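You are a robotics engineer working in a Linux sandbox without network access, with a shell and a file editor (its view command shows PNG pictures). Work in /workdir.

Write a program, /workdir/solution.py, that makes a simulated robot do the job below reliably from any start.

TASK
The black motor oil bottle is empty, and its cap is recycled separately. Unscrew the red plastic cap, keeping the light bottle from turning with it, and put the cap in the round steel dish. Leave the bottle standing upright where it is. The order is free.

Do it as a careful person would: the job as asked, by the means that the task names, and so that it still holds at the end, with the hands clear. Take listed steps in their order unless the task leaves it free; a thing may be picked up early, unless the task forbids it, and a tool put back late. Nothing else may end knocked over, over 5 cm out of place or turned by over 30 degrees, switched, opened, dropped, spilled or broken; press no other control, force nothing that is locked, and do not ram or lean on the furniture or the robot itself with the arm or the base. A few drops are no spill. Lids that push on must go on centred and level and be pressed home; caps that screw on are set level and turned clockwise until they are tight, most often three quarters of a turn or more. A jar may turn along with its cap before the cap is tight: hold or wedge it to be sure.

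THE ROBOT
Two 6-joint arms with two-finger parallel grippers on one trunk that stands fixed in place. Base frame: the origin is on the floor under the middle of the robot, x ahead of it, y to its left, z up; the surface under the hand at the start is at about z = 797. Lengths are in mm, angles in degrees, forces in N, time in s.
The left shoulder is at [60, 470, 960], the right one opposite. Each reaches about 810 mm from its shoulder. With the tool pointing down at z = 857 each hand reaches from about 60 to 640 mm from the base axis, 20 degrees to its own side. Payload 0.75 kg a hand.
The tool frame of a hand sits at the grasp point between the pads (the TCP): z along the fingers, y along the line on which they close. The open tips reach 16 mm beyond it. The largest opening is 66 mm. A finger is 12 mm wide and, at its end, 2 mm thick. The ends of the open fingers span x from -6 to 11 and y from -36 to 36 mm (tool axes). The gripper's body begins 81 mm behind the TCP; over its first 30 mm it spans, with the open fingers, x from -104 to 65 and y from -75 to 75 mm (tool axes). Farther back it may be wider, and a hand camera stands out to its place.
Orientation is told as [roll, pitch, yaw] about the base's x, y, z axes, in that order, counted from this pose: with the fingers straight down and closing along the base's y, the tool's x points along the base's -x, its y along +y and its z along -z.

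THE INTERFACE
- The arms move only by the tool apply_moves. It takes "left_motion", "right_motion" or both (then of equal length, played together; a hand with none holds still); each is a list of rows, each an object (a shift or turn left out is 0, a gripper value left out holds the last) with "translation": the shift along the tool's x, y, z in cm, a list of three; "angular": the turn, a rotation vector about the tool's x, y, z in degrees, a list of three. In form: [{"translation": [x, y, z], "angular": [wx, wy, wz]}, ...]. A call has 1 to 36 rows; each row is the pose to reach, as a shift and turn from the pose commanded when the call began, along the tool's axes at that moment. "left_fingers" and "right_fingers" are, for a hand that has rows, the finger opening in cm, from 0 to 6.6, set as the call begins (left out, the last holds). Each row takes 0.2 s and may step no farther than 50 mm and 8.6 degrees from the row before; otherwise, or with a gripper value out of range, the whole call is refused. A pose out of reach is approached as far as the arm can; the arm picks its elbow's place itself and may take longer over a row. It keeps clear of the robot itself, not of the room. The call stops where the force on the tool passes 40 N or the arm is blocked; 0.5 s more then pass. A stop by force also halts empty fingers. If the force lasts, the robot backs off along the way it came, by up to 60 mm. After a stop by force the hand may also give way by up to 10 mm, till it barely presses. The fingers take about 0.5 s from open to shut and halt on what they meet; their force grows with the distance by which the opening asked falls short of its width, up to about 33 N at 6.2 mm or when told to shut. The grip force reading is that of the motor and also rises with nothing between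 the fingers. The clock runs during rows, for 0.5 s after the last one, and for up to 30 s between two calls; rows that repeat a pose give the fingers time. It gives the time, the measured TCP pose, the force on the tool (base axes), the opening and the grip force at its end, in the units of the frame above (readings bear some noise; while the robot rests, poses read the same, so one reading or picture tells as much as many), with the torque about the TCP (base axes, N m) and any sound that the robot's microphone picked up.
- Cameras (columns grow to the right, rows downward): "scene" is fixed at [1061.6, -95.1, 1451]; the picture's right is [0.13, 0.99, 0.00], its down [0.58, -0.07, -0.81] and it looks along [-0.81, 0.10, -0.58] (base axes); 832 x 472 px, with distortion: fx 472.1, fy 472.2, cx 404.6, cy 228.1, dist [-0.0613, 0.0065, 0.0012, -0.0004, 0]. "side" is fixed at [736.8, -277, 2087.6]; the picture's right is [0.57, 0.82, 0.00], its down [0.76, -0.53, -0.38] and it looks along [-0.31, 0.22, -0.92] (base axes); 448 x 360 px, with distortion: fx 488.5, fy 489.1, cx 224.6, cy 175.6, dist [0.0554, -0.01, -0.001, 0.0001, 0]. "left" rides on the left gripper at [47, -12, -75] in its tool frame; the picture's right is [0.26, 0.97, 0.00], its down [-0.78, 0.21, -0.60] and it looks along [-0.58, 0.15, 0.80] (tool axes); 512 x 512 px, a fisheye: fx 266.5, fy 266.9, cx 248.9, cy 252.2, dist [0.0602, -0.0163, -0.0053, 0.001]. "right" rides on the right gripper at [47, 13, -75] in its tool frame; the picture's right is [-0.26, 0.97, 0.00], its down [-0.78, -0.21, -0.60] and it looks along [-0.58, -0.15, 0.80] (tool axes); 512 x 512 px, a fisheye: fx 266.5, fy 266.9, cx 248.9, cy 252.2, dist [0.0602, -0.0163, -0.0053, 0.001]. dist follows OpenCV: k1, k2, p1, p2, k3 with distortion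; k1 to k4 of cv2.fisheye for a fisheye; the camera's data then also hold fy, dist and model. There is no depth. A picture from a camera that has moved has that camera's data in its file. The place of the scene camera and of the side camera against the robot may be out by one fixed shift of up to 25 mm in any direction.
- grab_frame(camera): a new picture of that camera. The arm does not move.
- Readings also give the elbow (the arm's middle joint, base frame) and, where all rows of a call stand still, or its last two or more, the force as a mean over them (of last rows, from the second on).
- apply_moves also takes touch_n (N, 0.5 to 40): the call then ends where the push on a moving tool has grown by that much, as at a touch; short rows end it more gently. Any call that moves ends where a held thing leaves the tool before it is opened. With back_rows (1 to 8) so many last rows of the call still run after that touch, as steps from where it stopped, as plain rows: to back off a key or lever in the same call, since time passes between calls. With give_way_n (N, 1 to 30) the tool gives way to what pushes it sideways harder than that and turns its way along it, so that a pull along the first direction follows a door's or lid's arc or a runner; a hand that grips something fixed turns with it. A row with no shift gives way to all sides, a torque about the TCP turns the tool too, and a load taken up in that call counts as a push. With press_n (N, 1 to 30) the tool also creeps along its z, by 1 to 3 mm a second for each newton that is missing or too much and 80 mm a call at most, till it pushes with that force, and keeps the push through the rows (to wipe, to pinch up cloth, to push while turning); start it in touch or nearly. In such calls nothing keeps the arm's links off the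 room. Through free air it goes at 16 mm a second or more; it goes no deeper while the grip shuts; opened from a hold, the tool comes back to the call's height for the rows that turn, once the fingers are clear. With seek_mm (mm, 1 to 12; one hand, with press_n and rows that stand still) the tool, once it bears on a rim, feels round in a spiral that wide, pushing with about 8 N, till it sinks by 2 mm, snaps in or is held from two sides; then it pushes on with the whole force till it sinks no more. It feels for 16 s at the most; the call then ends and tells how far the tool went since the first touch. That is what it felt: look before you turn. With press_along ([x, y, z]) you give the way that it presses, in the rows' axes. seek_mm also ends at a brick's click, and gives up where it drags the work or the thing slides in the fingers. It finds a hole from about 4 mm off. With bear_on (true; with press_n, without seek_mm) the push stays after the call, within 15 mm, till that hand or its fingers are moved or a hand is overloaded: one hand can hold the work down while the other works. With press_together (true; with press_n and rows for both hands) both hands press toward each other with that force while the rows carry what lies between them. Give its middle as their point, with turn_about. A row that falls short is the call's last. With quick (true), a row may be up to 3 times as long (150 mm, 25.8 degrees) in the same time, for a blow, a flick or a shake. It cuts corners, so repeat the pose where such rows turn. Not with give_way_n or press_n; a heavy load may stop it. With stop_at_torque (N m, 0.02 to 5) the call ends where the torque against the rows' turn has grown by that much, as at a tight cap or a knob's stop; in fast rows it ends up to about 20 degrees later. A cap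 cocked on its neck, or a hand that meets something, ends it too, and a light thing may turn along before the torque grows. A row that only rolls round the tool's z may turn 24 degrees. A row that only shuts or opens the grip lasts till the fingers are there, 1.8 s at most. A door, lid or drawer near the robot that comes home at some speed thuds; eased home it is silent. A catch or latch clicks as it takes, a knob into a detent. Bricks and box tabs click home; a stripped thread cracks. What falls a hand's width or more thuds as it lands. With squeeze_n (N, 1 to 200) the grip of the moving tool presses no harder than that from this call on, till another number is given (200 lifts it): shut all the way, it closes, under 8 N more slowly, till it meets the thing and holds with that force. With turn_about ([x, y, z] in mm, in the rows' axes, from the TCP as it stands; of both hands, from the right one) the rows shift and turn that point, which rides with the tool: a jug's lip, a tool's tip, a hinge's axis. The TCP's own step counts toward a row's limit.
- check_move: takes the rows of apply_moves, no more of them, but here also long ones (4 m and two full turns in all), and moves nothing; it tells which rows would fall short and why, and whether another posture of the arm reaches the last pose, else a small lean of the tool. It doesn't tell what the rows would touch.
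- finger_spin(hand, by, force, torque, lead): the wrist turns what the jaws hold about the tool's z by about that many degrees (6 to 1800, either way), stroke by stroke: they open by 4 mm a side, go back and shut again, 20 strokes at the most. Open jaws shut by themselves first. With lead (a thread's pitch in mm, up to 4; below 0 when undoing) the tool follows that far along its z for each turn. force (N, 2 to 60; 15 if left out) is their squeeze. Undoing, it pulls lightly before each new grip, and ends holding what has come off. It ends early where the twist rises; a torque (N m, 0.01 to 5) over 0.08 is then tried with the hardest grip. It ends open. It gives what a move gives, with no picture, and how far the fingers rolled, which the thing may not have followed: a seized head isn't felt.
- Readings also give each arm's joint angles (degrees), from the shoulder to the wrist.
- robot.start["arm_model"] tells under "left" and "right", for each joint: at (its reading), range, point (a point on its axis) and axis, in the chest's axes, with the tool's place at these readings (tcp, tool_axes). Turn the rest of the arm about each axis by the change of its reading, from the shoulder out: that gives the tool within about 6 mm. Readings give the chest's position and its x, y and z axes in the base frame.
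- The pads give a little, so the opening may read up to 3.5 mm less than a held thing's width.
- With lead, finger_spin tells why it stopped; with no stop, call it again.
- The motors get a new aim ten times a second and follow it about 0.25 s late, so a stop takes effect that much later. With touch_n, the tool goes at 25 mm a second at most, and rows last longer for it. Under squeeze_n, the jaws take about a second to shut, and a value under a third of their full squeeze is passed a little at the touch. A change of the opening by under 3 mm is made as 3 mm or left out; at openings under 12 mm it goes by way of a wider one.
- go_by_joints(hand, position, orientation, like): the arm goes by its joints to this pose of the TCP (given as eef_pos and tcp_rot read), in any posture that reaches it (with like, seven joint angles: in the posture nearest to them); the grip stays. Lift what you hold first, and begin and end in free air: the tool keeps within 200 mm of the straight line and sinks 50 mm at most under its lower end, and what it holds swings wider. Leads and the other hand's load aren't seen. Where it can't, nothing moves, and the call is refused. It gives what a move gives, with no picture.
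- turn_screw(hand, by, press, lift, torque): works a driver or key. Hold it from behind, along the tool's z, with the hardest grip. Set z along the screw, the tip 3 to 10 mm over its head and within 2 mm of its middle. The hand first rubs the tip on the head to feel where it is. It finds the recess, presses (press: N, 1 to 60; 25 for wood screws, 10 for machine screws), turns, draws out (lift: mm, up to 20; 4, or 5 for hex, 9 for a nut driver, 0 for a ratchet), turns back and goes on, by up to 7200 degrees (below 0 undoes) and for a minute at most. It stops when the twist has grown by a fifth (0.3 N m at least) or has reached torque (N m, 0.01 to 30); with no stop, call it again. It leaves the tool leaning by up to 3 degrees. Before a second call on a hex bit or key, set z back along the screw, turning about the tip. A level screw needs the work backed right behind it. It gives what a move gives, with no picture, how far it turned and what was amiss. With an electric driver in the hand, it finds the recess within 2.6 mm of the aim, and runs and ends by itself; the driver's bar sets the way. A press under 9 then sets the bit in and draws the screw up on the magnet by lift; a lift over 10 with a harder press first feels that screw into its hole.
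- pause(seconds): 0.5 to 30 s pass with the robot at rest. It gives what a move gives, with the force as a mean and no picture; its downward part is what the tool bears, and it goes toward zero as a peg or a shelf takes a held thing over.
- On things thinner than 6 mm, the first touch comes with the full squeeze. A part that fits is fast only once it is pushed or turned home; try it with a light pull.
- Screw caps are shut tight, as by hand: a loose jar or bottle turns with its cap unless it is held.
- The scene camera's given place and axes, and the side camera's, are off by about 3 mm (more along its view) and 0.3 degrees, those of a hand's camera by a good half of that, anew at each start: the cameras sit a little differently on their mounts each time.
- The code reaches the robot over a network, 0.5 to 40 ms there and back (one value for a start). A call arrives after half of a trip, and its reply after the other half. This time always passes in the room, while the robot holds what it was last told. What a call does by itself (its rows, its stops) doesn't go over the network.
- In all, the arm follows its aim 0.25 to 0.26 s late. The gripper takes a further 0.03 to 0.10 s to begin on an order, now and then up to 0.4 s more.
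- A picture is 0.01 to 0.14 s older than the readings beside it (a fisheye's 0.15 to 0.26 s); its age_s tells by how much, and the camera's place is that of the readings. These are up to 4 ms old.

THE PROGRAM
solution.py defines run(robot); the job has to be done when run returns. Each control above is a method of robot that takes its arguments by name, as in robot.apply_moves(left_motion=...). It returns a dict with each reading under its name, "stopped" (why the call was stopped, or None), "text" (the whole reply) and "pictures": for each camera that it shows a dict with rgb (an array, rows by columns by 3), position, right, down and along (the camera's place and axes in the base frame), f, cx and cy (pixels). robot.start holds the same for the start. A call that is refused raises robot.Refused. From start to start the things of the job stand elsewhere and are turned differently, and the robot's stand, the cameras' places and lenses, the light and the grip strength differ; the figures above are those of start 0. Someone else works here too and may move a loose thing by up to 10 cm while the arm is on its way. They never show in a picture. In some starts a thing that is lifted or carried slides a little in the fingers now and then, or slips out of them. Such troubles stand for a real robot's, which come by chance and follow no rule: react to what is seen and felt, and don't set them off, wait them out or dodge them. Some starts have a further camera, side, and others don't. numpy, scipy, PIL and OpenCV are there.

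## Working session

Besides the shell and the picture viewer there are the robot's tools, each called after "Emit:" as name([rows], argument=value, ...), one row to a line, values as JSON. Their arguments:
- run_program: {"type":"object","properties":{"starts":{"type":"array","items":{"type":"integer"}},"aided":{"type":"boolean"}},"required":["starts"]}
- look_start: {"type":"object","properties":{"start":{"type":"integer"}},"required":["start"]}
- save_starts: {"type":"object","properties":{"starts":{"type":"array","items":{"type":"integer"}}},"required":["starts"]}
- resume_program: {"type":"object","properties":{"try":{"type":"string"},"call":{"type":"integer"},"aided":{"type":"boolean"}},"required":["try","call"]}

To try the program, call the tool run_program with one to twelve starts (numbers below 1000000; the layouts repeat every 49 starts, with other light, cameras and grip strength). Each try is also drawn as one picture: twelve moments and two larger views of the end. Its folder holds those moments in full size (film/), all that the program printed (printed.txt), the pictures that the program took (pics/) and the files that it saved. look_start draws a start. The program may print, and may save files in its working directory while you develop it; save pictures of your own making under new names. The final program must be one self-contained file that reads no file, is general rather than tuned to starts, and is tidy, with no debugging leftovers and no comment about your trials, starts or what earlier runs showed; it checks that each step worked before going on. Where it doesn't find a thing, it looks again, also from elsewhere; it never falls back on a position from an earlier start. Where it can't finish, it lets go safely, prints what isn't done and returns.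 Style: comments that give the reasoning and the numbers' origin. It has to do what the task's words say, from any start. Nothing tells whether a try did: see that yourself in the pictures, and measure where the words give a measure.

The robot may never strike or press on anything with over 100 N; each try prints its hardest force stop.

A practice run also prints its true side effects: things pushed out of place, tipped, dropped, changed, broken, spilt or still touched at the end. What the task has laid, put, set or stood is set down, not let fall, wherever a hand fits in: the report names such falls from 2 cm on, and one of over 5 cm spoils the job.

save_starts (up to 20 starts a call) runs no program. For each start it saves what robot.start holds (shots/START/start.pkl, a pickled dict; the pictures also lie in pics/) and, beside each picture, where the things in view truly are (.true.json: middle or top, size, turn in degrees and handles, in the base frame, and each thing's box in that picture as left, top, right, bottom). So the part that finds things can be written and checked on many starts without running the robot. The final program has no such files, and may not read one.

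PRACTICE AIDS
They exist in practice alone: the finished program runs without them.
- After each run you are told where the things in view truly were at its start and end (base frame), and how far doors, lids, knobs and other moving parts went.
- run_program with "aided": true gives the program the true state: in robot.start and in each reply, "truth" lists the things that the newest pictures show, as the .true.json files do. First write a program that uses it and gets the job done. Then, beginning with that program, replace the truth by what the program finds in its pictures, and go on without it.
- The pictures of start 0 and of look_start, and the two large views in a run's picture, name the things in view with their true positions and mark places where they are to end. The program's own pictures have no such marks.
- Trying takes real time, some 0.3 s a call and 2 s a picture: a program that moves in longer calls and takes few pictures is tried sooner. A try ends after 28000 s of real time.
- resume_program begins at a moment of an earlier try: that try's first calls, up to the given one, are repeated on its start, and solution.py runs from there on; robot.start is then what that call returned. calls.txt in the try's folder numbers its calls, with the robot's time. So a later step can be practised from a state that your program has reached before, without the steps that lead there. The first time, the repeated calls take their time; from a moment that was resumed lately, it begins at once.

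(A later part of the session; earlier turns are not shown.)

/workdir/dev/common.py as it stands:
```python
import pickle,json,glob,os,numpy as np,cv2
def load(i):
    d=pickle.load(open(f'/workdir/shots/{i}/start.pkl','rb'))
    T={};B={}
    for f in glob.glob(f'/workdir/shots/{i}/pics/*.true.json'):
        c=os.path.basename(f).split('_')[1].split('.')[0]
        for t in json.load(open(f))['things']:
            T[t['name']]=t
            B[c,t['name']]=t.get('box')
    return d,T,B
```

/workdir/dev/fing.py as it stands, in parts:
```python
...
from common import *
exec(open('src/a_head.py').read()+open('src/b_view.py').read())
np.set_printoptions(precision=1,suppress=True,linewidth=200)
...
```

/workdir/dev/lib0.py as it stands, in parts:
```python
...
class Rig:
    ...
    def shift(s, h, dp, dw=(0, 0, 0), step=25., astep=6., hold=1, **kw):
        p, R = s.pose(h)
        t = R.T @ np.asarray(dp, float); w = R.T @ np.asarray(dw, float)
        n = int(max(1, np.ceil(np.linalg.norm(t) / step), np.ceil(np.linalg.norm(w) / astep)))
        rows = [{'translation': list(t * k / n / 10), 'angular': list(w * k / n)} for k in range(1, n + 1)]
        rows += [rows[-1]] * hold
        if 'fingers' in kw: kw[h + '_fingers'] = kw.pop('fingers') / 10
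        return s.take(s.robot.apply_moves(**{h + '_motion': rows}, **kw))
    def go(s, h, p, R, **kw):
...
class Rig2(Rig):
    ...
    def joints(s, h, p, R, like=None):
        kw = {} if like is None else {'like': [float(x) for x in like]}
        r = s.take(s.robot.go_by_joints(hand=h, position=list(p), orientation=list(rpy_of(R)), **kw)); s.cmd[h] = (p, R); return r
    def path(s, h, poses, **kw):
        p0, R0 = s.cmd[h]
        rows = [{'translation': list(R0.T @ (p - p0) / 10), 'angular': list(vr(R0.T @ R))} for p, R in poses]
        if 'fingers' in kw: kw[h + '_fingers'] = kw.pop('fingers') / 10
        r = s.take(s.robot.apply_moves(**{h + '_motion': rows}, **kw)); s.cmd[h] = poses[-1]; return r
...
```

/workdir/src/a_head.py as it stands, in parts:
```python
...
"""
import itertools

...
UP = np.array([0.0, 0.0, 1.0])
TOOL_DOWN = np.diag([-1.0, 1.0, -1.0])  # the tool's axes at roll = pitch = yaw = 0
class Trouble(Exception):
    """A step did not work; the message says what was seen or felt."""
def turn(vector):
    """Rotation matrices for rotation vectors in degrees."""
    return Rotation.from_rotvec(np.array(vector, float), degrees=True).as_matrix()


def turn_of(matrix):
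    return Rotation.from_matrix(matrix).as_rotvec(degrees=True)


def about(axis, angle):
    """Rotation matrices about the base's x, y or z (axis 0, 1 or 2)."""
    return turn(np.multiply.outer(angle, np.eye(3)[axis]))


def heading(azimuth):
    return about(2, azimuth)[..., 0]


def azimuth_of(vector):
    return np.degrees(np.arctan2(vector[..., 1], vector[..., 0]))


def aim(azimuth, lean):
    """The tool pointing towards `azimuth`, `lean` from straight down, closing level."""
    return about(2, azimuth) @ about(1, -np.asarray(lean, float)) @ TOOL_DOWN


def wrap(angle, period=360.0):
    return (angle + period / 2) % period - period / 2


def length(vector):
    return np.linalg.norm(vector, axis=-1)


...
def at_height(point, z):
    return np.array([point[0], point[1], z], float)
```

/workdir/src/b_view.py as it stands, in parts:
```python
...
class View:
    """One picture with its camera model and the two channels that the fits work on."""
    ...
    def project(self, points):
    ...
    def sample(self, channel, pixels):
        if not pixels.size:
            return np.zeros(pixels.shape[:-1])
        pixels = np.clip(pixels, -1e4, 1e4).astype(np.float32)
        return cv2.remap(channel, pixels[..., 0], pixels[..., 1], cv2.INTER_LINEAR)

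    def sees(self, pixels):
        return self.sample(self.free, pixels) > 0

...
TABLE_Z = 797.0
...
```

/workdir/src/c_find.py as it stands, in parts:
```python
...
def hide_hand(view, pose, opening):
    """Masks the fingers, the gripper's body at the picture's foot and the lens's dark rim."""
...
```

```bash
cd /workdir; cat >> src/c_find.py <<'E'


def shows_table(view, places, dish):
    """Where the view shows the colour of the table, as sampled on a ring round the dish."""
    def colours(points):
        pixels = view.project(points.reshape(1, -1, 3))
        return np.log(view.sample(view.rgb, pixels).reshape(-1, 3) + 10), view.sees(pixels)[0]

    ring, seen = colours(at_height(dish, TABLE_Z) + 130 * heading(np.arange(0, 360, 4.0)))
    if seen.sum() < 15:
        return np.zeros(places.shape[:-1], bool)
    ring = ring[seen]
    table = np.median(ring[ring.mean(axis=1) >= np.median(ring.mean(axis=1))], axis=0)
    colour, seen = colours(places)
    # Shade darkens the table by up to a third, but hardly changes its hue.
    change = colour - table
    like = seen & (np.abs(change.mean(axis=1)) < 0.4) & (np.ptp(change, axis=1) < 0.09)
    return like.reshape(places.shape[:-1])
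E
cat > dev/t_bare.py <<'E'
import sys,time; sys.path.insert(0,'dev')
from common import *
exec(''.join(open('src/'+f).read() for f in ('a_head.py','b_view.py','c_find.py')))
o=[]
for i in (0,6,8,11,15,17,19,23,26):
    d,T,B=load(i); c=np.array(T['steel parts dish']['centre']); row=[]
    X,Y=np.meshgrid(np.arange(850,100,-5.),np.arange(450,-450,-5.),indexing='ij'); P=np.stack([X,Y,797+0*X],-1)
    for cam in ('scene','side','left'):
        v=View(d['pictures'][cam])
        if v.fisheye:
            hide_hand(v,(np.array(d[cam+'_eef_pos']),Rotation.from_euler('xyz',d[cam+'_tcp_rot'],degrees=True).as_matrix()@TOOL_DOWN),66)
        im=v.sample(np.ascontiguousarray(d['pictures'][cam]['rgb'][...,::-1]),v.project(P))
        m=shows_table(v,P,c); im2=im.copy(); im2[m]=(0,200,0); row+= [im,im2]
    o.append(np.vstack(row))
cv2.imwrite('dev/v.png',np.hstack(o))
E
python dev/t_bare.py; python --version
```

```text
Python 3.13.15
```

View /workdir/dev/v.png

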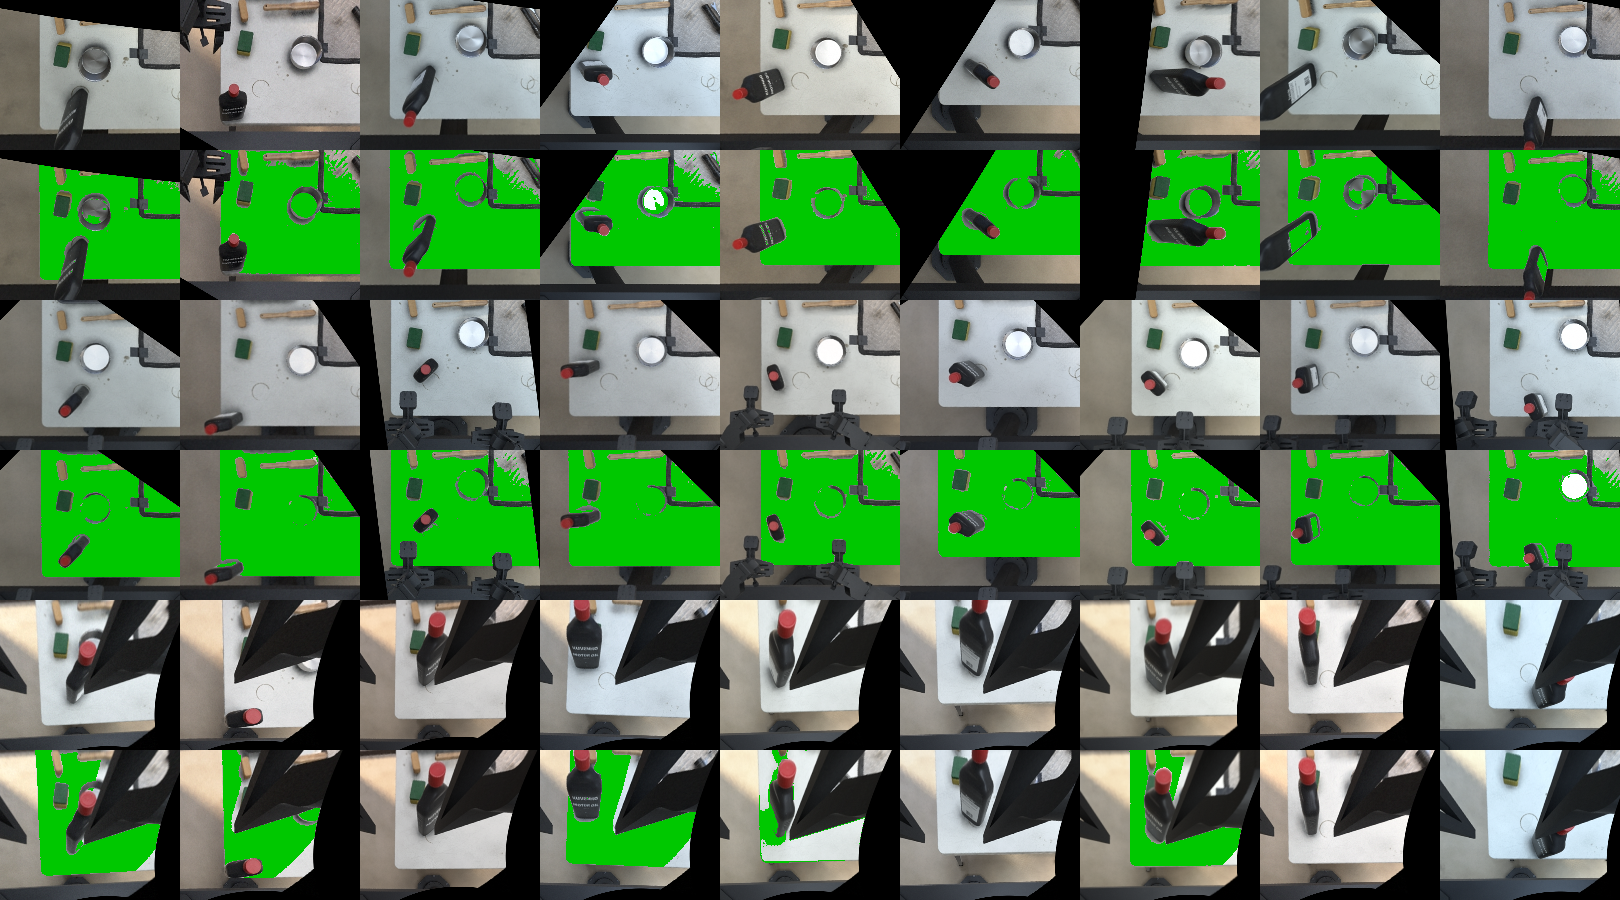

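```bash
cd /workdir; python - <<'E'
h=open('src/a_head.py').read()
a=h.index('def about'); b=h.index('def heading')
h=h[:a]+'''def about(axis, angle):
    """Rotation matrices about the base's x, y or z (axis 0, 1 or 2)."""
    i, j = (axis + 1) % 3, (axis + 2) % 3
    matrix = np.zeros(np.shape(angle) + (3, 3))
    matrix[..., axis, axis] = 1
    matrix[..., i, i] = matrix[..., j, j] = np.cos(np.radians(angle))
    matrix[..., j, i] = np.sin(np.radians(angle))
    matrix[..., i, j] = -matrix[..., j, i]
    return matrix


'''+h[b:]
h+='''

def box_distance(points, middle, half_size):
    return length(np.maximum(np.abs(points - middle) - half_size, 0))


def between(start, end, part):
    """The pose that lies this part of the way from `start` to `end`."""
    return (start[0] + part * (end[0] - start[0]),
            turn(part * turn_of(end[1] @ start[1].T)) @ start[1])
'''
open('src/a_head.py','w').write(h)
E
cat > src/d_arm.py <<'E'


# ----------------------------------------------------------------------------------------
# One arm
# ----------------------------------------------------------------------------------------

# Link lengths and the upper arm's crank angle, worked out from robot.start["arm_model"].
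UPPER_ARM, FOREARM, HAND, CRANK = 305.9, 300.0, 199.7, 11.31
# The joints' ranges less 5 degrees. The elbow (third) is kept bent: under about 30 degrees
# the joints' friction alone reads as 40 N at the tool and stops the arm.
JOINT_LOW = np.array([-170, -99, 36, -170, -100, -170])
JOINT_HIGH = np.array([170, 65, 173, 170, 121, 170])
OPEN = 66.0

# Balls (x, y, z, radius) that cover the hand, from the sizes given for it and its pictures.
# A finger's y counts outwards from its pad.
FINGER_BALLS = np.array([(0, 2, 9, 7), (1, 4, -10, 10), (0, 11, -35, 16), (0, 22, -62, 22)], float)
BODY_BALLS = np.array([(0, -52, -98, 26), (0, 52, -98, 26), (0, 0, -100, 32), (-42, 0, -110, 32),
                       (-76, 0, -102, 36), (44, 0, -92, 25), (0, 0, -150, 42)], float)
FINGER_COUNT = 2 * len(FINGER_BALLS)
LINK_RADIUS = 45.0


class Arm:
    """Kinematics and moves of one arm. Joint vectors hold the six joints that move; the
    third of the seven readings is always zero."""

    def __init__(self, robot, side, readings):
        self.robot, self.side, self.readings = robot, side, readings
        self.sign = -1.0 if side == "left" else 1.0  # the left arm's twisting joints count back
        self.shoulder = np.array([60.0, -470.0 * self.sign, 960.0])
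        self.play = np.zeros(6)  # which way each joint last rubbed, from -1 to 1
        self.goal = self.pose  # where the last move was to end
        self.sent = self.tool(self.joints + self.lead(self.joints))  # the command in force

    @property
    def pose(self):
        angles = self.readings[f"{self.side}_tcp_rot"]
        return (np.array(self.readings[f"{self.side}_eef_pos"], float),
                Rotation.from_euler("xyz", angles, degrees=True).as_matrix() @ TOOL_DOWN)

    @property
    def joints(self):
        return np.delete(np.array(self.readings[f"{self.side}_joint angles"], float), 2)

    @property
    def opening(self):
        return self.readings[f"{self.side}_gripper_width"]

    def chain(self, joints):
        """Elbow, wrist and the tool's rotation."""
        q = np.moveaxis(joints, -1, 0)
        swing = about(2, self.sign * q[0])
        forearm = swing @ about(1, q[1] + q[2])
        elbow = self.shoulder + UPPER_ARM * (swing @ about(1, q[1] + CRANK))[..., 2]
        rotation = forearm @ about(2, self.sign * q[3]) @ about(1, q[4]) @ about(2, self.sign * q[5])
        return elbow, elbow + FOREARM * forearm[..., 2], rotation

    def tool(self, joints):
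        _, wrist, rotation = self.chain(joints)
        return wrist + HAND * rotation[..., 2], rotation

    def solve(self, pose, bend):
        """The joints for a pose, with the wrist bent this way (1 or -1). A pose out of reach
        gives a straight elbow, which is outside the limits."""
        def angle(cosine):
            return np.degrees(np.arccos(np.clip(cosine, -1, 1)))

        wrist = pose[0] - HAND * pose[1][..., 2] - self.shoulder
        a, b, d = UPPER_ARM, FOREARM, length(wrist)
        upper = angle(wrist[..., 2] / d) - angle((a * a + d * d - b * b) / (2 * a * d))
        fore = upper + 180 - angle((a * a + b * b - d * d) / (2 * a * b))
        swing = azimuth_of(wrist)
        rest = about(1, -fore) @ about(2, -swing) @ pose[1]
        return np.stack([self.sign * swing, upper - CRANK, fore - upper + CRANK,
                         self.sign * azimuth_of(bend * rest[..., 2]), bend * angle(rest[..., 2, 2]),
                         self.sign * azimuth_of(bend * rest[..., 2, :] * (-1, 1, 0))], axis=-1)

    def balls(self, joints, opening):
        """Middles and radii of balls that cover fingers (these come first), hand and links."""
        elbow, wrist, rotation = self.chain(joints)
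        finger = FINGER_BALLS + (0, opening / 2, 0, 0)
        hand = np.concatenate([finger, finger * (1, -1, 1, 1), BODY_BALLS])
        middles = wrist[..., None, :] + (hand[:, :3] + HAND * UP) @ np.swapaxes(rotation, -1, -2)
        links = [elbow + part * (wrist - elbow) for part in np.linspace(0, 1, 6)]
        return (np.concatenate([middles, np.stack(links, axis=-2)], axis=-2),
                np.append(hand[:, 3], [LINK_RADIUS] * len(links)))

    def lead(self, joints):
        """How far the command has to lie beyond these joints for the soft arm to rest at
        them: its sag under its own weight plus its friction, both fitted to the readings of
        free moves. `load` is the weight's lever about the shoulder, 1 at about 400 mm."""
        upper, fore = np.sin(np.radians([joints[1] + CRANK, joints[1] + joints[2]]))
        hand = self.tool(joints)[1][:, 2] @ heading(self.sign * joints[0])
        load = (UPPER_ARM * upper + 210 * fore + 60 * hand) / 400
        sag = np.array([0, -1.47 * load, -0.4 * fore, 0, -0.05, 0])
        return sag + self.play * (0.12, 0.38 + 0.75 * abs(load), 0.36, 0.15, 0.2, 0.13)

    def command_for(self, start, end):
        """The command that takes the joints from `start` to `end`. Friction has turned round
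        once a joint has moved by some tenths of a degree."""
        self.play = np.clip(self.play + (end - start) / 0.2, -1, 1)
        return self.tool(end + self.lead(end))

    def call(self, control, **arguments):
        try:
            reply = getattr(self.robot, control)(**arguments)
        except self.robot.Refused as refusal:
            raise Trouble(f"a move of the {self.side} arm was refused: {refusal}") from None
        self.readings.update(reply)
        return reply["stopped"]

    def settle(self, stopped, touching):
        """Rows count from a command that the readings do not tell. In free air, and after a
        stop, it follows from where the arm rests; that also takes up what `lead` missed."""
        joints = self.joints
        if stopped:
            self.play, self.goal = np.zeros(6), self.pose
            self.sent = self.tool(joints + self.lead(joints))
        elif not touching and abs(joints[4]) > 5:
            sent = self.solve(self.sent, np.sign(joints[4]))
            trust = np.array([0.7, 0.7, 0.7, 0.4, 0.4, 0.4])  # the wrist's friction scatters more
            self.sent = self.tool(sent + trust * wrap(joints + self.lead(joints) - sent))

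    def follow(self, poses, touching=False):
        """Goes through these poses, one to a row; gives why the call stopped, or None."""
        joints, rows = self.joints, []
        position, rotation = self.sent
        for pose in poses:
            start, joints = joints, self.solve(pose, np.sign(joints[4]) or 1.0)
            command = self.command_for(start, joints)
            rows.append({"translation": ((command[0] - position) @ rotation / 10).tolist(),
                         "angular": turn_of(rotation.T @ command[1]).tolist()})
        stopped = self.call("apply_moves", **{f"{self.side}_motion": rows + rows[-1:]})
        self.goal, self.sent = poses[-1], command
        self.settle(stopped, touching)
        return stopped

    def line(self, pose, step=12.0, touching=False):
        """A straight move of `step` mm, and 4 degrees at most, to a row."""
        steps = max(length(pose[0] - self.goal[0]) / step, length(turn_of(pose[1] @ self.goal[1].T)) / 4)
        parts = np.linspace(0, 1, min(int(steps) + 2, 35))[1:]
        return self.follow([between(self.goal, pose, part) for part in parts], touching)

    def reach(self, pose, step=12.0):
        """A straight move through free air that has to arrive."""
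        stopped = self.line(pose, step)
        if not stopped and length(self.pose[0] - pose[0]) > 2.5:
            stopped = self.line(pose, step)
        self.check_arrival(stopped, 10)

    def jump(self, joints):
        """A move by the joints through free air that has to arrive."""
        position, rotation = self.command_for(self.joints, joints)
        angles = Rotation.from_matrix(rotation @ TOOL_DOWN).as_euler("xyz", degrees=True)
        stopped = self.call("go_by_joints", hand=self.side, position=position.tolist(),
                            orientation=angles.tolist(), like=np.insert(joints, 2, 0).tolist())
        self.goal, self.sent = self.tool(joints), (position, rotation)
        self.settle(stopped, False)
        self.check_arrival(stopped, 25)

    def check_arrival(self, stopped, tolerance):
        short = length(self.pose[0] - self.goal[0])
        if stopped or short > tolerance:
            self.settle(True, False)
            raise Trouble(f"the {self.side} arm did not arrive ({stopped or f'{short:.0f} mm short'})")

    def fingers(self, opening):
        """Opens or shuts. 30 N holds against the twist of a cap that was shut by hand."""
        self.call("apply_moves", squeeze_n=30, **{f"{self.side}_fingers": opening / 10,
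                                                  f"{self.side}_motion": [{"translation": [0, 0, 0]}] * 5})

    def view(self):
        view = View(self.robot.grab_frame(camera=self.side)["pictures"][self.side])
        hide_hand(view, self.pose, self.opening)
        return view
E
cat > src/e_plan.py <<'E'


# ----------------------------------------------------------------------------------------
# Grips, and planning round the things
# ----------------------------------------------------------------------------------------

def column(value):
    return np.asarray(value, float)[..., None]


def bottle_grip(place, azimuth, lean, back=0.0):
    """The tool's pose on the bottle whose cap is at `place`, `back` mm before it gets there.
    The pads lie on the flat faces, 28 mm short of the axis and half way up, where the hand's
    camera still clears the dish and its body clears the other hand."""
    rotation = aim(azimuth, lean)
    return place - 104 * UP - 28 * heading(azimuth) - column(back) * rotation[..., 2], rotation


def cap_grip(place, azimuth, lean, back=0.0):
    """The same for the cap. The TCP stays a little high and short, so that the fingertips
    end about level with the cap's lower edge."""
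    rotation = aim(azimuth, lean)
    return place + 2 * UP - (2 + column(back)) * rotation[..., 2], rotation


def look_at(target, azimuth, lean, distance):
    """A pose whose camera, 47 mm beside the tool's axis, has `target` clear of the fingers."""
    rotation = aim(azimuth, lean)
    return target - column(distance) * rotation[..., 2] - 47 * rotation[..., 0], rotation


def combinations(*choices):
    """All combinations of the choices, as one column for each."""
    return np.array(list(itertools.product(*choices)), float).T[..., None]


# Gaps to keep from [table, robot's stand, bottle, dish, other arm]; ANY allows a touch. The
# tools that lie about are up to 45 mm tall, and the hand is up to 10 mm from where it reads.
ANY = -1000
TRAVEL_GAPS = np.array([70, 25, 30, 30, 30])
GAPS_AT_BOTTLE = [ANY, 15, ANY, 10, 20], [45, 15, 8, 10, 20]  # for the fingers, for the rest
GAPS_AT_TABLE = [ANY, 15, 25, 2, 25], [8, 15, 25, 2, 25]
GAPS_IN_AIR = TRAVEL_GAPS, TRAVEL_GAPS

# Each hand before its own shoulder, pointing down, 110 mm over the cap's height.
PARKED = np.array([15.0, -25.0, 100.0, 0.0, 100.0, 0.0])
STAND_OFF = 72.0  # open fingers end 20 mm short of the bottle here
CAP_LIFT = 45.0  # the cap is 22 mm deep


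class Room:
    """What is known of the things' places, and ways for the arms that keep clear of them."""

    def __init__(self, arms):
        self.arms = arms
        self.bottle = None  # (middle of the shut cap, azimuth of the long side)
        self.doubt = 0.0  # how far the bottle may be from there
        self.dish = None  # middle of its floor
        self.views = []  # of the fixed cameras, with the arms parked

    def other(self, arm):
        return self.arms[arm is self.arms[0]]

    def gaps(self, arm, joints, opening, shift=0.0, other=None):
        """The gaps from each of the arm's balls to the five obstacles, with the bottle moved
        by `shift` and the other arm at the joints `other` if these are given."""
        middles, radii = arm.balls(joints, opening)
        z = middles[..., 2]
        # The stand's top plate and the arm's own foot, measured in the scene pictures.
        stand = np.minimum(box_distance(middles, (-100, 0, 745), (250, 605, 100)),
                           box_distance(middles, arm.shoulder - 50 * UP, (55, 55, 85)))
        if self.bottle is None:
            bottle = z - (CAP_Z + CAP_HALF_HEIGHT)
        else:
            local = (middles - self.bottle[0] - shift) @ about(2, self.bottle[1])
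            steps = (58.5, 27.5, -56), (46, 24, -40), (30, 22, -24), (20, 20, 11)
            bottle = np.min([box_distance(local, (0, 0, top - 115), (a, b, 115))
                             for a, b, top in steps], axis=0) - self.doubt
        dish = np.full(z.shape, np.inf)
        if self.dish is not None:
            dish = np.hypot(length(middles[..., :2] - self.dish[:2]) - DISH_RADIUS,
                            np.maximum(z - DISH_FLOOR_Z - DISH_DEPTH, 0))
        second = self.other(arm)
        others, other_radii = second.balls(second.joints if other is None else other, OPEN)
        apart = (length(middles[..., None, :] - others) - other_radii).min(axis=-1)
        return np.stack([z - TABLE_Z, stand, bottle, dish, apart], axis=-1) - radii[:, None]

    def ways(self, arm, paths, costs, needs, opening=OPEN, **situation):
        """Of these paths (poses in an array of paths by moments), those that the arm can
        follow with the gaps `needs`, best first, as (cost, index, joints along the path)."""
        found = []
        for bend in (1.0, -1.0):
            joints = arm.solve(paths, bend)
            inside = np.minimum(joints - JOINT_LOW, JOINT_HIGH - joints).min(axis=1)
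            # A straight wrist would have to whirl, and a stretched arm feels and places badly.
            straightest = np.abs(joints[..., 4]).min(axis=1)
            whirl = np.abs(np.diff(joints, axis=1)).max(axis=(1, 2), initial=0)
            cost = (np.ravel(costs) + 0.25 * np.maximum(58 - joints[..., 2].min(axis=1), 0) ** 2
                    + 2 * np.maximum(25 - straightest, 0) + 2 * np.maximum(10 - inside, 0).sum(axis=1)
                    + 0.05 * np.abs(joints[:, 0] - arm.joints).sum(axis=1))
            possible = (inside.min(axis=1) > 0) & (straightest > 10) & (whirl < 45)
            found += [(cost[i], i, joints[i]) for i in np.flatnonzero(possible)]
        for cost, index, joints in sorted(found, key=lambda way: way[0]):
            gaps = self.gaps(arm, joints, opening, **situation)
            if (gaps[:, :FINGER_COUNT] > needs[0]).all() and (gaps[:, FINGER_COUNT:] > needs[1]).all():
                yield cost, index, joints

    def route(self, arm, goal):
        """The shortest clear run of straight joint moves to `goal`, found among detours with
        the arm swung, raised and folded. Near its ends, which may lie close to something, the
        gaps need only grow by a quarter of the way gone."""
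        start = arm.joints
        detours = np.zeros((125, 6))
        detours[:, :3] = list(itertools.product((0, -12, 12, -30, 30), (0, -8, -18, -32, -50),
                                                (0, -15, 15, -35, 35)))
        middle = (start + goal) / 2
        corners = np.array([[start, first + detour, second + detour, goal] for detour in detours
                            for first, second in ((middle, middle), (start, goal), (start, start),
                                                  (goal, goal))])
        inner = corners[:, 1:3]
        corners = corners[((inner > JOINT_LOW - 3) & (inner < JOINT_HIGH + 3)).all(axis=(1, 2))]
        joints = np.concatenate([np.linspace(corners[:, i], corners[:, i + 1], 24, axis=1)
                                 for i in range(3)], axis=1)
        tips = arm.tool(joints)[0]
        gone = np.cumsum(length(np.diff(tips, axis=1, prepend=tips[:, :1])), axis=1)
        for i in np.argsort(gone[:, -1], kind="stable"):
            gaps = self.gaps(arm, joints[i], arm.opening).min(axis=1)
            near_ends = np.minimum(gaps[0] + column(gone[i]) / 4, gaps[-1] + column(gone[i, -1] - gone[i]) / 4)
            if (gaps > np.minimum(TRAVEL_GAPS, near_ends) - 4).all():
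                return corners[i]
        raise Trouble(f"there is no clear way for the {arm.side} arm")

    def travel(self, arm, goal):
        """Follows a route in pieces short enough that the robot adds no detour of its own."""
        corners = self.route(arm, goal)
        turns = np.diff(corners, axis=0)
        if np.allclose(turns[0], turns[2]) and not turns[1].any():
            corners = corners[[0, 3]]
        for start, end in zip(corners, corners[1:]):
            pieces = np.ceil(np.max(np.abs(end - start) / (45, 45, 45, 90, 60, 90)) - 0.02)
            for joints in np.linspace(start, end, int(pieces) + 1)[1:]:
                arm.jump(joints)

    def bare(self, places):
        """Which of these places a fixed camera has shown as bare table."""
        places = places * (1, 1, 0) + TABLE_Z * UP
        shown = [shows_table(view, places, self.dish) for view in self.views]
        return np.any(shown, axis=0) & (length(places - self.dish) > DISH_RADIUS + 10)

    def holds(self, arm, shift):
        """Ways to take the bottle from either narrow side and carry it by `shift`."""
        place, yaw = self.bottle
        azimuth, lean = combinations((yaw, yaw + 180), (75, 62, 86))
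        back, carried = np.array([(1, 0.5, 0, 0, 0), (0, 0, 0, 0.5, 1)])
        paths = bottle_grip(place + column(carried) * shift, azimuth, lean + 0 * back, STAND_OFF * back)
        for cost, i, joints in self.ways(arm, paths, np.abs(lean - 75), ([ANY, 15, ANY, 10, ANY],
                                         [45, 15, ANY, 10, ANY])):
            yield cost, (azimuth[i, 0], lean[i, 0]), joints

    def strokes(self, arm, shift, holder_joints):
        """Ways to come in at a stroke's end, swing to its start and back, and lift the cap.
        A lean near 42 degrees suits the dish as well, and long strokes save regrips."""
        place = self.bottle[0] + shift
        middle, sweep, lean = combinations(azimuth_of(place - arm.shoulder) + np.arange(-75, 76, 15),
                                           (75, 55, 40), (42, 30, 54, 66))
        part = np.array([0.5, 0.5, 0.25, 0, -0.25, -0.5, -0.25, 0, 0.25, 0.5, 0.5])
        back, up = np.zeros((2, len(part)))
        back[0], up[-1] = STAND_OFF, CAP_LIFT
        paths = cap_grip(place + column(up) * UP, middle + part * sweep, lean, back)
        costs = 0.8 * np.abs(lean - 42) + 0.5 * (75 - sweep)
        for cost, i, joints in self.ways(arm, paths, costs, GAPS_AT_BOTTLE, shift=shift, other=holder_joints):
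            yield cost, (middle[i, 0] + sweep[i, 0] * np.array([-0.5, 0.5]), lean[i, 0]), joints

    def landings(self, arm, places, costs, lean_held, **situation):
        """Ways to come down on one of `places` (the cap's middle) from a look at it. A cap set
        down less than 25 degrees off the lean at which it was taken rocks flat by itself."""
        index, turned, lean = combinations(range(len(places)), (0, -20, 20, -40, 40), np.arange(10, 59, 6))
        place = places[index.astype(int)]
        azimuth = azimuth_of(place - arm.shoulder) + turned
        paths = cap_grip(place + column(LANDING) * descent(azimuth), azimuth + 0 * LANDING, lean)
        tilt = np.abs(lean - lean_held)
        costs = costs[index.astype(int)] + 0.1 * np.abs(turned) + 0.5 * tilt + 3 * np.maximum(tilt - 20, 0)
        for cost, i, joints in self.ways(arm, paths, costs, GAPS_AT_TABLE, 54.0, **situation):
            yield cost, (place[i, 0], azimuth[i, 0], lean[i, 0]), joints

    def dish_landings(self, arm, lean_held, **situation):
        """A far dish is reached on its near side, and its rim may stop the slanted hand a few
        millimetres above the floor."""
        nearer, higher = combinations((0, 12, 24), (0, 5, 10))
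        places = (self.dish + (CAP_HALF_HEIGHT + higher) * UP
                  - nearer * heading(azimuth_of(self.dish - arm.shoulder)))
        return self.landings(arm, places, np.ravel(0.5 * nearer + 5 * higher), lean_held, **situation)

    def handover_landings(self, arm, lean_held):
        """Bare table, 70 mm round, on which the other hand will reach the cap with ease."""
        x, y = combinations(np.arange(250, 650, 25), np.arange(-300, 301, 25))
        places = np.hstack([x, y, 0 * x + TABLE_Z + CAP_HALF_HEIGHT])
        disc = np.concatenate([radius * heading(np.arange(0, 360, 20)) for radius in (15, 35, 55, 70)])
        bare = self.bare(places[:, None] + disc).mean(axis=1)
        costs = (600 * (1 - bare) + 0.5 * np.maximum(length(places - self.other(arm).shoulder) - 620, 0)
                 + 0.5 * np.maximum(length(places - arm.shoulder) - 640, 0)
                 + 0.5 * np.maximum(190 - length((places - self.bottle[0])[:, :2]), 0))
        best = [i for i in np.argsort(costs)[:25] if bare[i] > 0.9]
        return self.landings(arm, places[best], costs[best], lean_held) if best else iter(())

    def shifts(self, capper):
        """Short ways over bare table that bring the bottle nearer to the capper, with costs."""
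        place, yaw = self.bottle
        x, y = combinations(np.linspace(-70, 70, 9), np.linspace(-40, 40, 5))
        foot = np.hstack([x, y, 0 * x]) @ about(2, yaw).T
        for distance, turned in itertools.product(np.arange(20, 181, 20), (0, -25, 25, -50, 50)):
            shift = distance * heading(azimuth_of(capper.shoulder - place) + turned)
            swept = np.concatenate([foot + part * shift for part in (0.5, 1)])
            new = box_distance(swept @ about(2, yaw), 0, (85, 55, 1)) > 0  # not under the bottle now
            bare = self.bare(place + swept[new]).mean() if new.any() else 1.0
            if bare > 0.6:
                yield 120 + 0.4 * distance + 200 * (1 - bare), shift

    def plan(self):
        """Who holds the bottle and who turns the cap. Best is that the hand that reaches the
        dish turns it; next, that the cap is handed over by way of the table; only where the
        arms cannot both reach the bottle is it drawn nearer, and put back afterwards."""
        plans = []
        for shifting in (False, True):
            for capper in self.arms:
                holder = self.other(capper)
                handover = 0 if next(self.dish_landings(capper, 42, other=PARKED, shift=2000.0), None) else 60
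                for extra, shift in self.shifts(capper) if shifting else [(0, np.zeros(3))]:
                    for hold_cost, hold, joints in itertools.islice(self.holds(holder, shift), 3):
                        for cost, stroke, way in itertools.islice(self.strokes(capper, shift, joints[-1]), 1):
                            plans.append(Plan(handover + extra + hold_cost + cost, holder, hold, joints[0],
                                              shift, capper, stroke, way[0]))
            best = min(plans, key=lambda plan: plan.cost, default=None)
            if best and (shifting or best.cost < 170):
                return best
        raise Trouble("the arms cannot both reach the bottle as it stands")


Plan = namedtuple("Plan", "cost holder hold hold_joints shift capper stroke stroke_joints")
LANDING = np.array([115.0, 60.0, 30.0, 0.0])  # heights from which a hand comes down to the table


def descent(azimuth):
    """The way back up from the table, per mm of height. It leans back by 20 degrees, which
    keeps the landing place in the camera's sight."""
    return UP - 0.36 * heading(azimuth)
E
sed -i 's/^import itertools$/import itertools\nfrom collections import namedtuple/' src/a_head.py
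cat > dev/t_plan.py <<'E'
import sys,time,glob; sys.path.insert(0,'dev')
from common import *
exec(''.join(open(f).read() for f in sorted(glob.glob('src/[a-e]_*.py'))))
np.set_printoptions(precision=0,suppress=True,linewidth=200)
def setq(arm,q):
    arm.readings[arm.side+'_joint angles']=np.insert(q,2,0)
for i in map(int,sys.argv[1:]) if sys.argv[1:] else range(36):
    d,T,B=load(i); t0=time.time()
    arms=[Arm(None,s,d) for s in ('left','right')]; room=Room(arms)
    for a in arms: room.route(a,PARKED); setq(a,PARKED)
    room.views=[View(d['pictures'][c]) for c in ('scene','side')]
    room.bottle=(np.array(T['lid']['centre']),T['motor oil bottle']['yaw']); room.dish=at_height(T['steel parts dish']['centre'],800)
    try:
        p=room.plan()
        s='%2d %3.0f %s lean %d q%s sh%s | %s %d q%s'%(i,p.cost,p.holder.side[0],p.hold[1],p.hold_joints,p.shift[:2],p.stroke[0]-azimuth_of(room.bottle[0]+p.shift-p.capper.shoulder),p.stroke[1],p.stroke_joints)
        l=next(room.dish_landings(arms[1],p.stroke[1],other=PARKED),None)
        s+=' | dish '+('none' if l is None else '%3.0f off %.0f up %.0f lean %d q4 %.0f'%(l[0],length((l[1][0]-room.dish)[:2]),l[1][0][2]-811,l[1][2],l[2][-1][2]))
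        print(s,'%.1fs'%(time.time()-t0))
    except Trouble as e: print(i,e)
E
python dev/t_plan.py
```

```text
 0  54 l lean 86 q[ 61.  21. 147.  18. -74.  -4.] sh[0. 0.] | [-35.   5.] 42 q[ 57.  17.  76.   7.  46. -10.] | dish  10 off 0 up 0 lean 40 q4 59 0.1s
 1  85 r lean 75 q[  42.   45.   76.   89.   61. -117.] sh[0. 0.] | [-82.  -8.] 42 q[ 42. -19. 117.  13.  41. -20.] | dish  12 off 0 up 0 lean 34 q4 63 0.1s
 2 108 r lean 75 q[ 83.  49.  67. -81.  73. 113.] sh[0. 0.] | [-80. -40.] 42 q[ 30.   8.  88.  39.  64. -68.] | dish  11 off 0 up 0 lean 40 q4 64 0.2s
 3  46 r lean 75 q[ 88.  40.  86. -82.  75. 123.] sh[0. 0.] | [-65. -25.] 42 q[ 42.   2.  96.  31.  51. -50.] | dish  13 off 0 up 0 lean 34 q4 59 0.2s
 4  50 l lean 75 q[  14.   32.  102.   75.   84. -133.] sh[0. 0.] | [-28.  28.] 54 q[ 48.  22.  76.  46.  46. -63.] | dish  22 off 12 up 0 lean 40 q4 59 0.1s
 5  24 r lean 75 q[  39.   37.   92.   85.   72. -126.] sh[0. 0.] | [-82.  -8.] 42 q[ 55. -16. 115.  13.  40. -19.] | dish  13 off 0 up 0 lean 34 q4 60 0.1s
 6  86 r lean 75 q[ 56.  35.  94. -68. -44.  47.] sh[0. 0.] | [-82.  -8.] 42 q[ 44. -37. 131.  14.  47. -22.] | dish  14 off 0 up 0 lean 28 q4 83 0.1s
 7  52 l lean 75 q[ 24.  20. 124. -66. -56.  34.] sh[0. 0.] | [-28.  28.] 54 q[ 41.  22.  76.  46.  46. -62.] | dish  18 off 0 up 0 lean 34 q4 66 0.1s
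 8 213 l lean 86 q[ 29.  23. 139. -20. -69.   6.] sh[-47. -64.] | [-28.  28.] 54 q[ 41.  23.  74.  46.  47. -61.] | dish  63 off 12 up 5 lean 46 q4 53 0.8s
 9  37 l lean 75 q[ 65.   3. 155.  20. -54.  -8.] sh[0. 0.] | [-28.  28.] 42 q[ 53.  19.  72.  29.  57. -47.] | dish  13 off 0 up 0 lean 34 q4 79 0.1s
10  85 r lean 75 q[ 73.  32. 101.  59. -41. -41.] sh[0. 0.] | [-82.  -8.] 42 q[ 40.  -6. 105.  12.  40. -18.] | dish  13 off 0 up 0 lean 40 q4 56 0.1s
11 239 l lean 75 q[  -3.   36.   93.   78.   81. -128.] sh[ -92. -131.] | [-28.  28.] 54 q[ 43.  24.  72.  45.  47. -61.] | dish  18 off 0 up 0 lean 34 q4 65 0.4s
12  66 l lean 86 q[ 49.  25. 134.   7. -65.  -3.] sh[0. 0.] | [-20.  20.] 54 q[ 42.  22.  76.  39.  39. -51.] | dish  18 off 0 up 0 lean 34 q4 64 0.1s
13  28 r lean 75 q[ 96.  30. 104. -92.  66. 132.] sh[0. 0.] | [-82.  -7.] 42 q[ 56. -15. 114.  13.  40. -19.] | dish none 0.1s
14 208 l lean 86 q[ 79.  47.  84. -94.  79. 130.] sh[ 10. -59.] | [-22.  52.] 42 q[ 27.  25.  63.  40.  78. -74.] | dish  10 off 0 up 0 lean 40 q4 63 5.2s
15 the arms cannot both reach the bottle as it stands
16  67 l lean 86 q[ 75.  29. 123.  66. -73. -25.] sh[0. 0.] | [-28.  28.] 54 q[ 43.  24.  73.  45.  47. -61.] | dish  22 off 0 up 0 lean 34 q4 82 0.1s
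17  97 r lean 86 q[ 50.  36. 107.   1. -49.  -0.] sh[0. 0.] | [-38.  38.] 42 q[ 55.  22.  67. -35.  66.  59.] | dish  12 off 0 up 0 lean 34 q4 59 0.1s
18  36 l lean 75 q[  24.   28.  108.   97.   63. -135.] sh[0. 0.] | [-42.  13.] 42 q[ 48.  15.  79.  16.  47. -25.] | dish  11 off 0 up 0 lean 34 q4 71 0.1s
19  92 r lean 75 q[ 63.  26. 112.  34. -38. -23.] sh[0. 0.] | [-58.  -2.] 42 q[45.  4. 93.  4. 41. -6.] | dish  12 off 0 up 0 lean 34 q4 70 0.1s
20  22 r lean 75 q[ 63.  18. 128.  18. -42. -10.] sh[0. 0.] | [-68.   8.] 42 q[ 57.   0.  98. -12.  41.  17.] | dish  19 off 12 up 0 lean 40 q4 56 0.1s
21  25 r lean 75 q[  33.   36.   93.   96.   58. -127.] sh[0. 0.] | [-68.   8.] 42 q[ 52.   1.  97. -11.  41.  17.] | dish  85 off 0 up 10 lean 52 q4 53 0.1s
22  90 l lean 86 q[ 81.  41.  96. -88.  86. 137.] sh[0. 0.] | [-5. 35.] 54 q[ 41.  28.  67.  49.  56. -68.] | dish  72 off 12 up 5 lean 46 q4 50 0.2s
23 the arms cannot both reach the bottle as it stands
24  51 l lean 86 q[ 70.  39. 101.  61. -63. -34.] sh[0. 0.] | [-28.  28.] 42 q[ 35.  21.  70.  29.  58. -47.] | dish  12 off 0 up 0 lean 34 q4 62 0.1s
25  46 r lean 75 q[ 92.  55.  56. -75.  87. 110.] sh[0. 0.] | [-87. -32.] 42 q[ 37.  -6. 105.  38.  57. -64.] | dish  15 off 0 up 0 lean 40 q4 55 0.2s
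26 108 r lean 75 q[ 88.  17. 130.  78. -65. -34.] sh[0. 0.] | [-50. -10.] 42 q[ 58.  10.  85.  14.  45. -21.] | dish  12 off 0 up 0 lean 34 q4 60 0.1s
27  63 l lean 86 q[ 57.  27. 128.  26. -63. -11.] sh[0. 0.] | [-28.  27.] 54 q[ 38.  24.  73.  45.  47. -61.] | dish  18 off 0 up 0 lean 34 q4 66 0.1s
28  26 l lean 75 q[  25.   34.   98.   87.   70. -129.] sh[0. 0.] | [-52.  22.] 42 q[ 44.  12.  83.  27.  51. -43.] | dish   9 off 0 up 0 lean 40 q4 60 0.1s
29 114 r lean 86 q[ 69.  29. 124.  46. -66. -19.] sh[0. 0.] | [-28.  28.] 42 q[ 62.  21.  68. -29.  58.  46.] | dish  24 off 12 up 0 lean 40 q4 54 0.1s
30  80 r lean 75 q[ 54.  26. 113.  -2. -34.   1.] sh[0. 0.] | [-68.   8.] 42 q[ 49.   3.  94. -11.  42.  17.] | dish  47 off 12 up 0 lean 40 q4 49 0.1s
31  52 l lean 75 q[ 24.   4. 154. -51. -60.  18.] sh[0. 0.] | [-28.  28.] 54 q[ 52.  24.  73.  46.  47. -61.] | dish  18 off 0 up 0 lean 34 q4 63 0.1s
32  62 l lean 86 q[ 42.  25. 135.  -9. -66.   3.] sh[0. 0.] | [-28.  28.] 54 q[ 40.  24.  73.  45.  47. -61.] | dish  68 off 12 up 5 lean 46 q4 51 0.1s
33  24 l lean 75 q[  27.   47.   72.   73.   90. -120.] sh[0. 0.] | [-68.   8.] 42 q[ 54.   4.  94.  11.  42. -17.] | dish  12 off 0 up 0 lean 34 q4 75 0.1s
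34  46 r lean 75 q[ 86.  39.  88. -83.  74. 124.] sh[0. 0.] | [-65. -25.] 42 q[ 42.   5.  92.  31.  52. -49.] | dish  13 off 0 up 0 lean 34 q4 61 0.2s
35 241 r lean 86 q[ 76.  51.  75. -99.  71. 127.] sh[-7. 19.] | [-52.  22.] 42 q[ 53.   9.  86. -28.  51.  44.] | dish  12 off 0 up 0 lean 34 q4 64 3.7s
```

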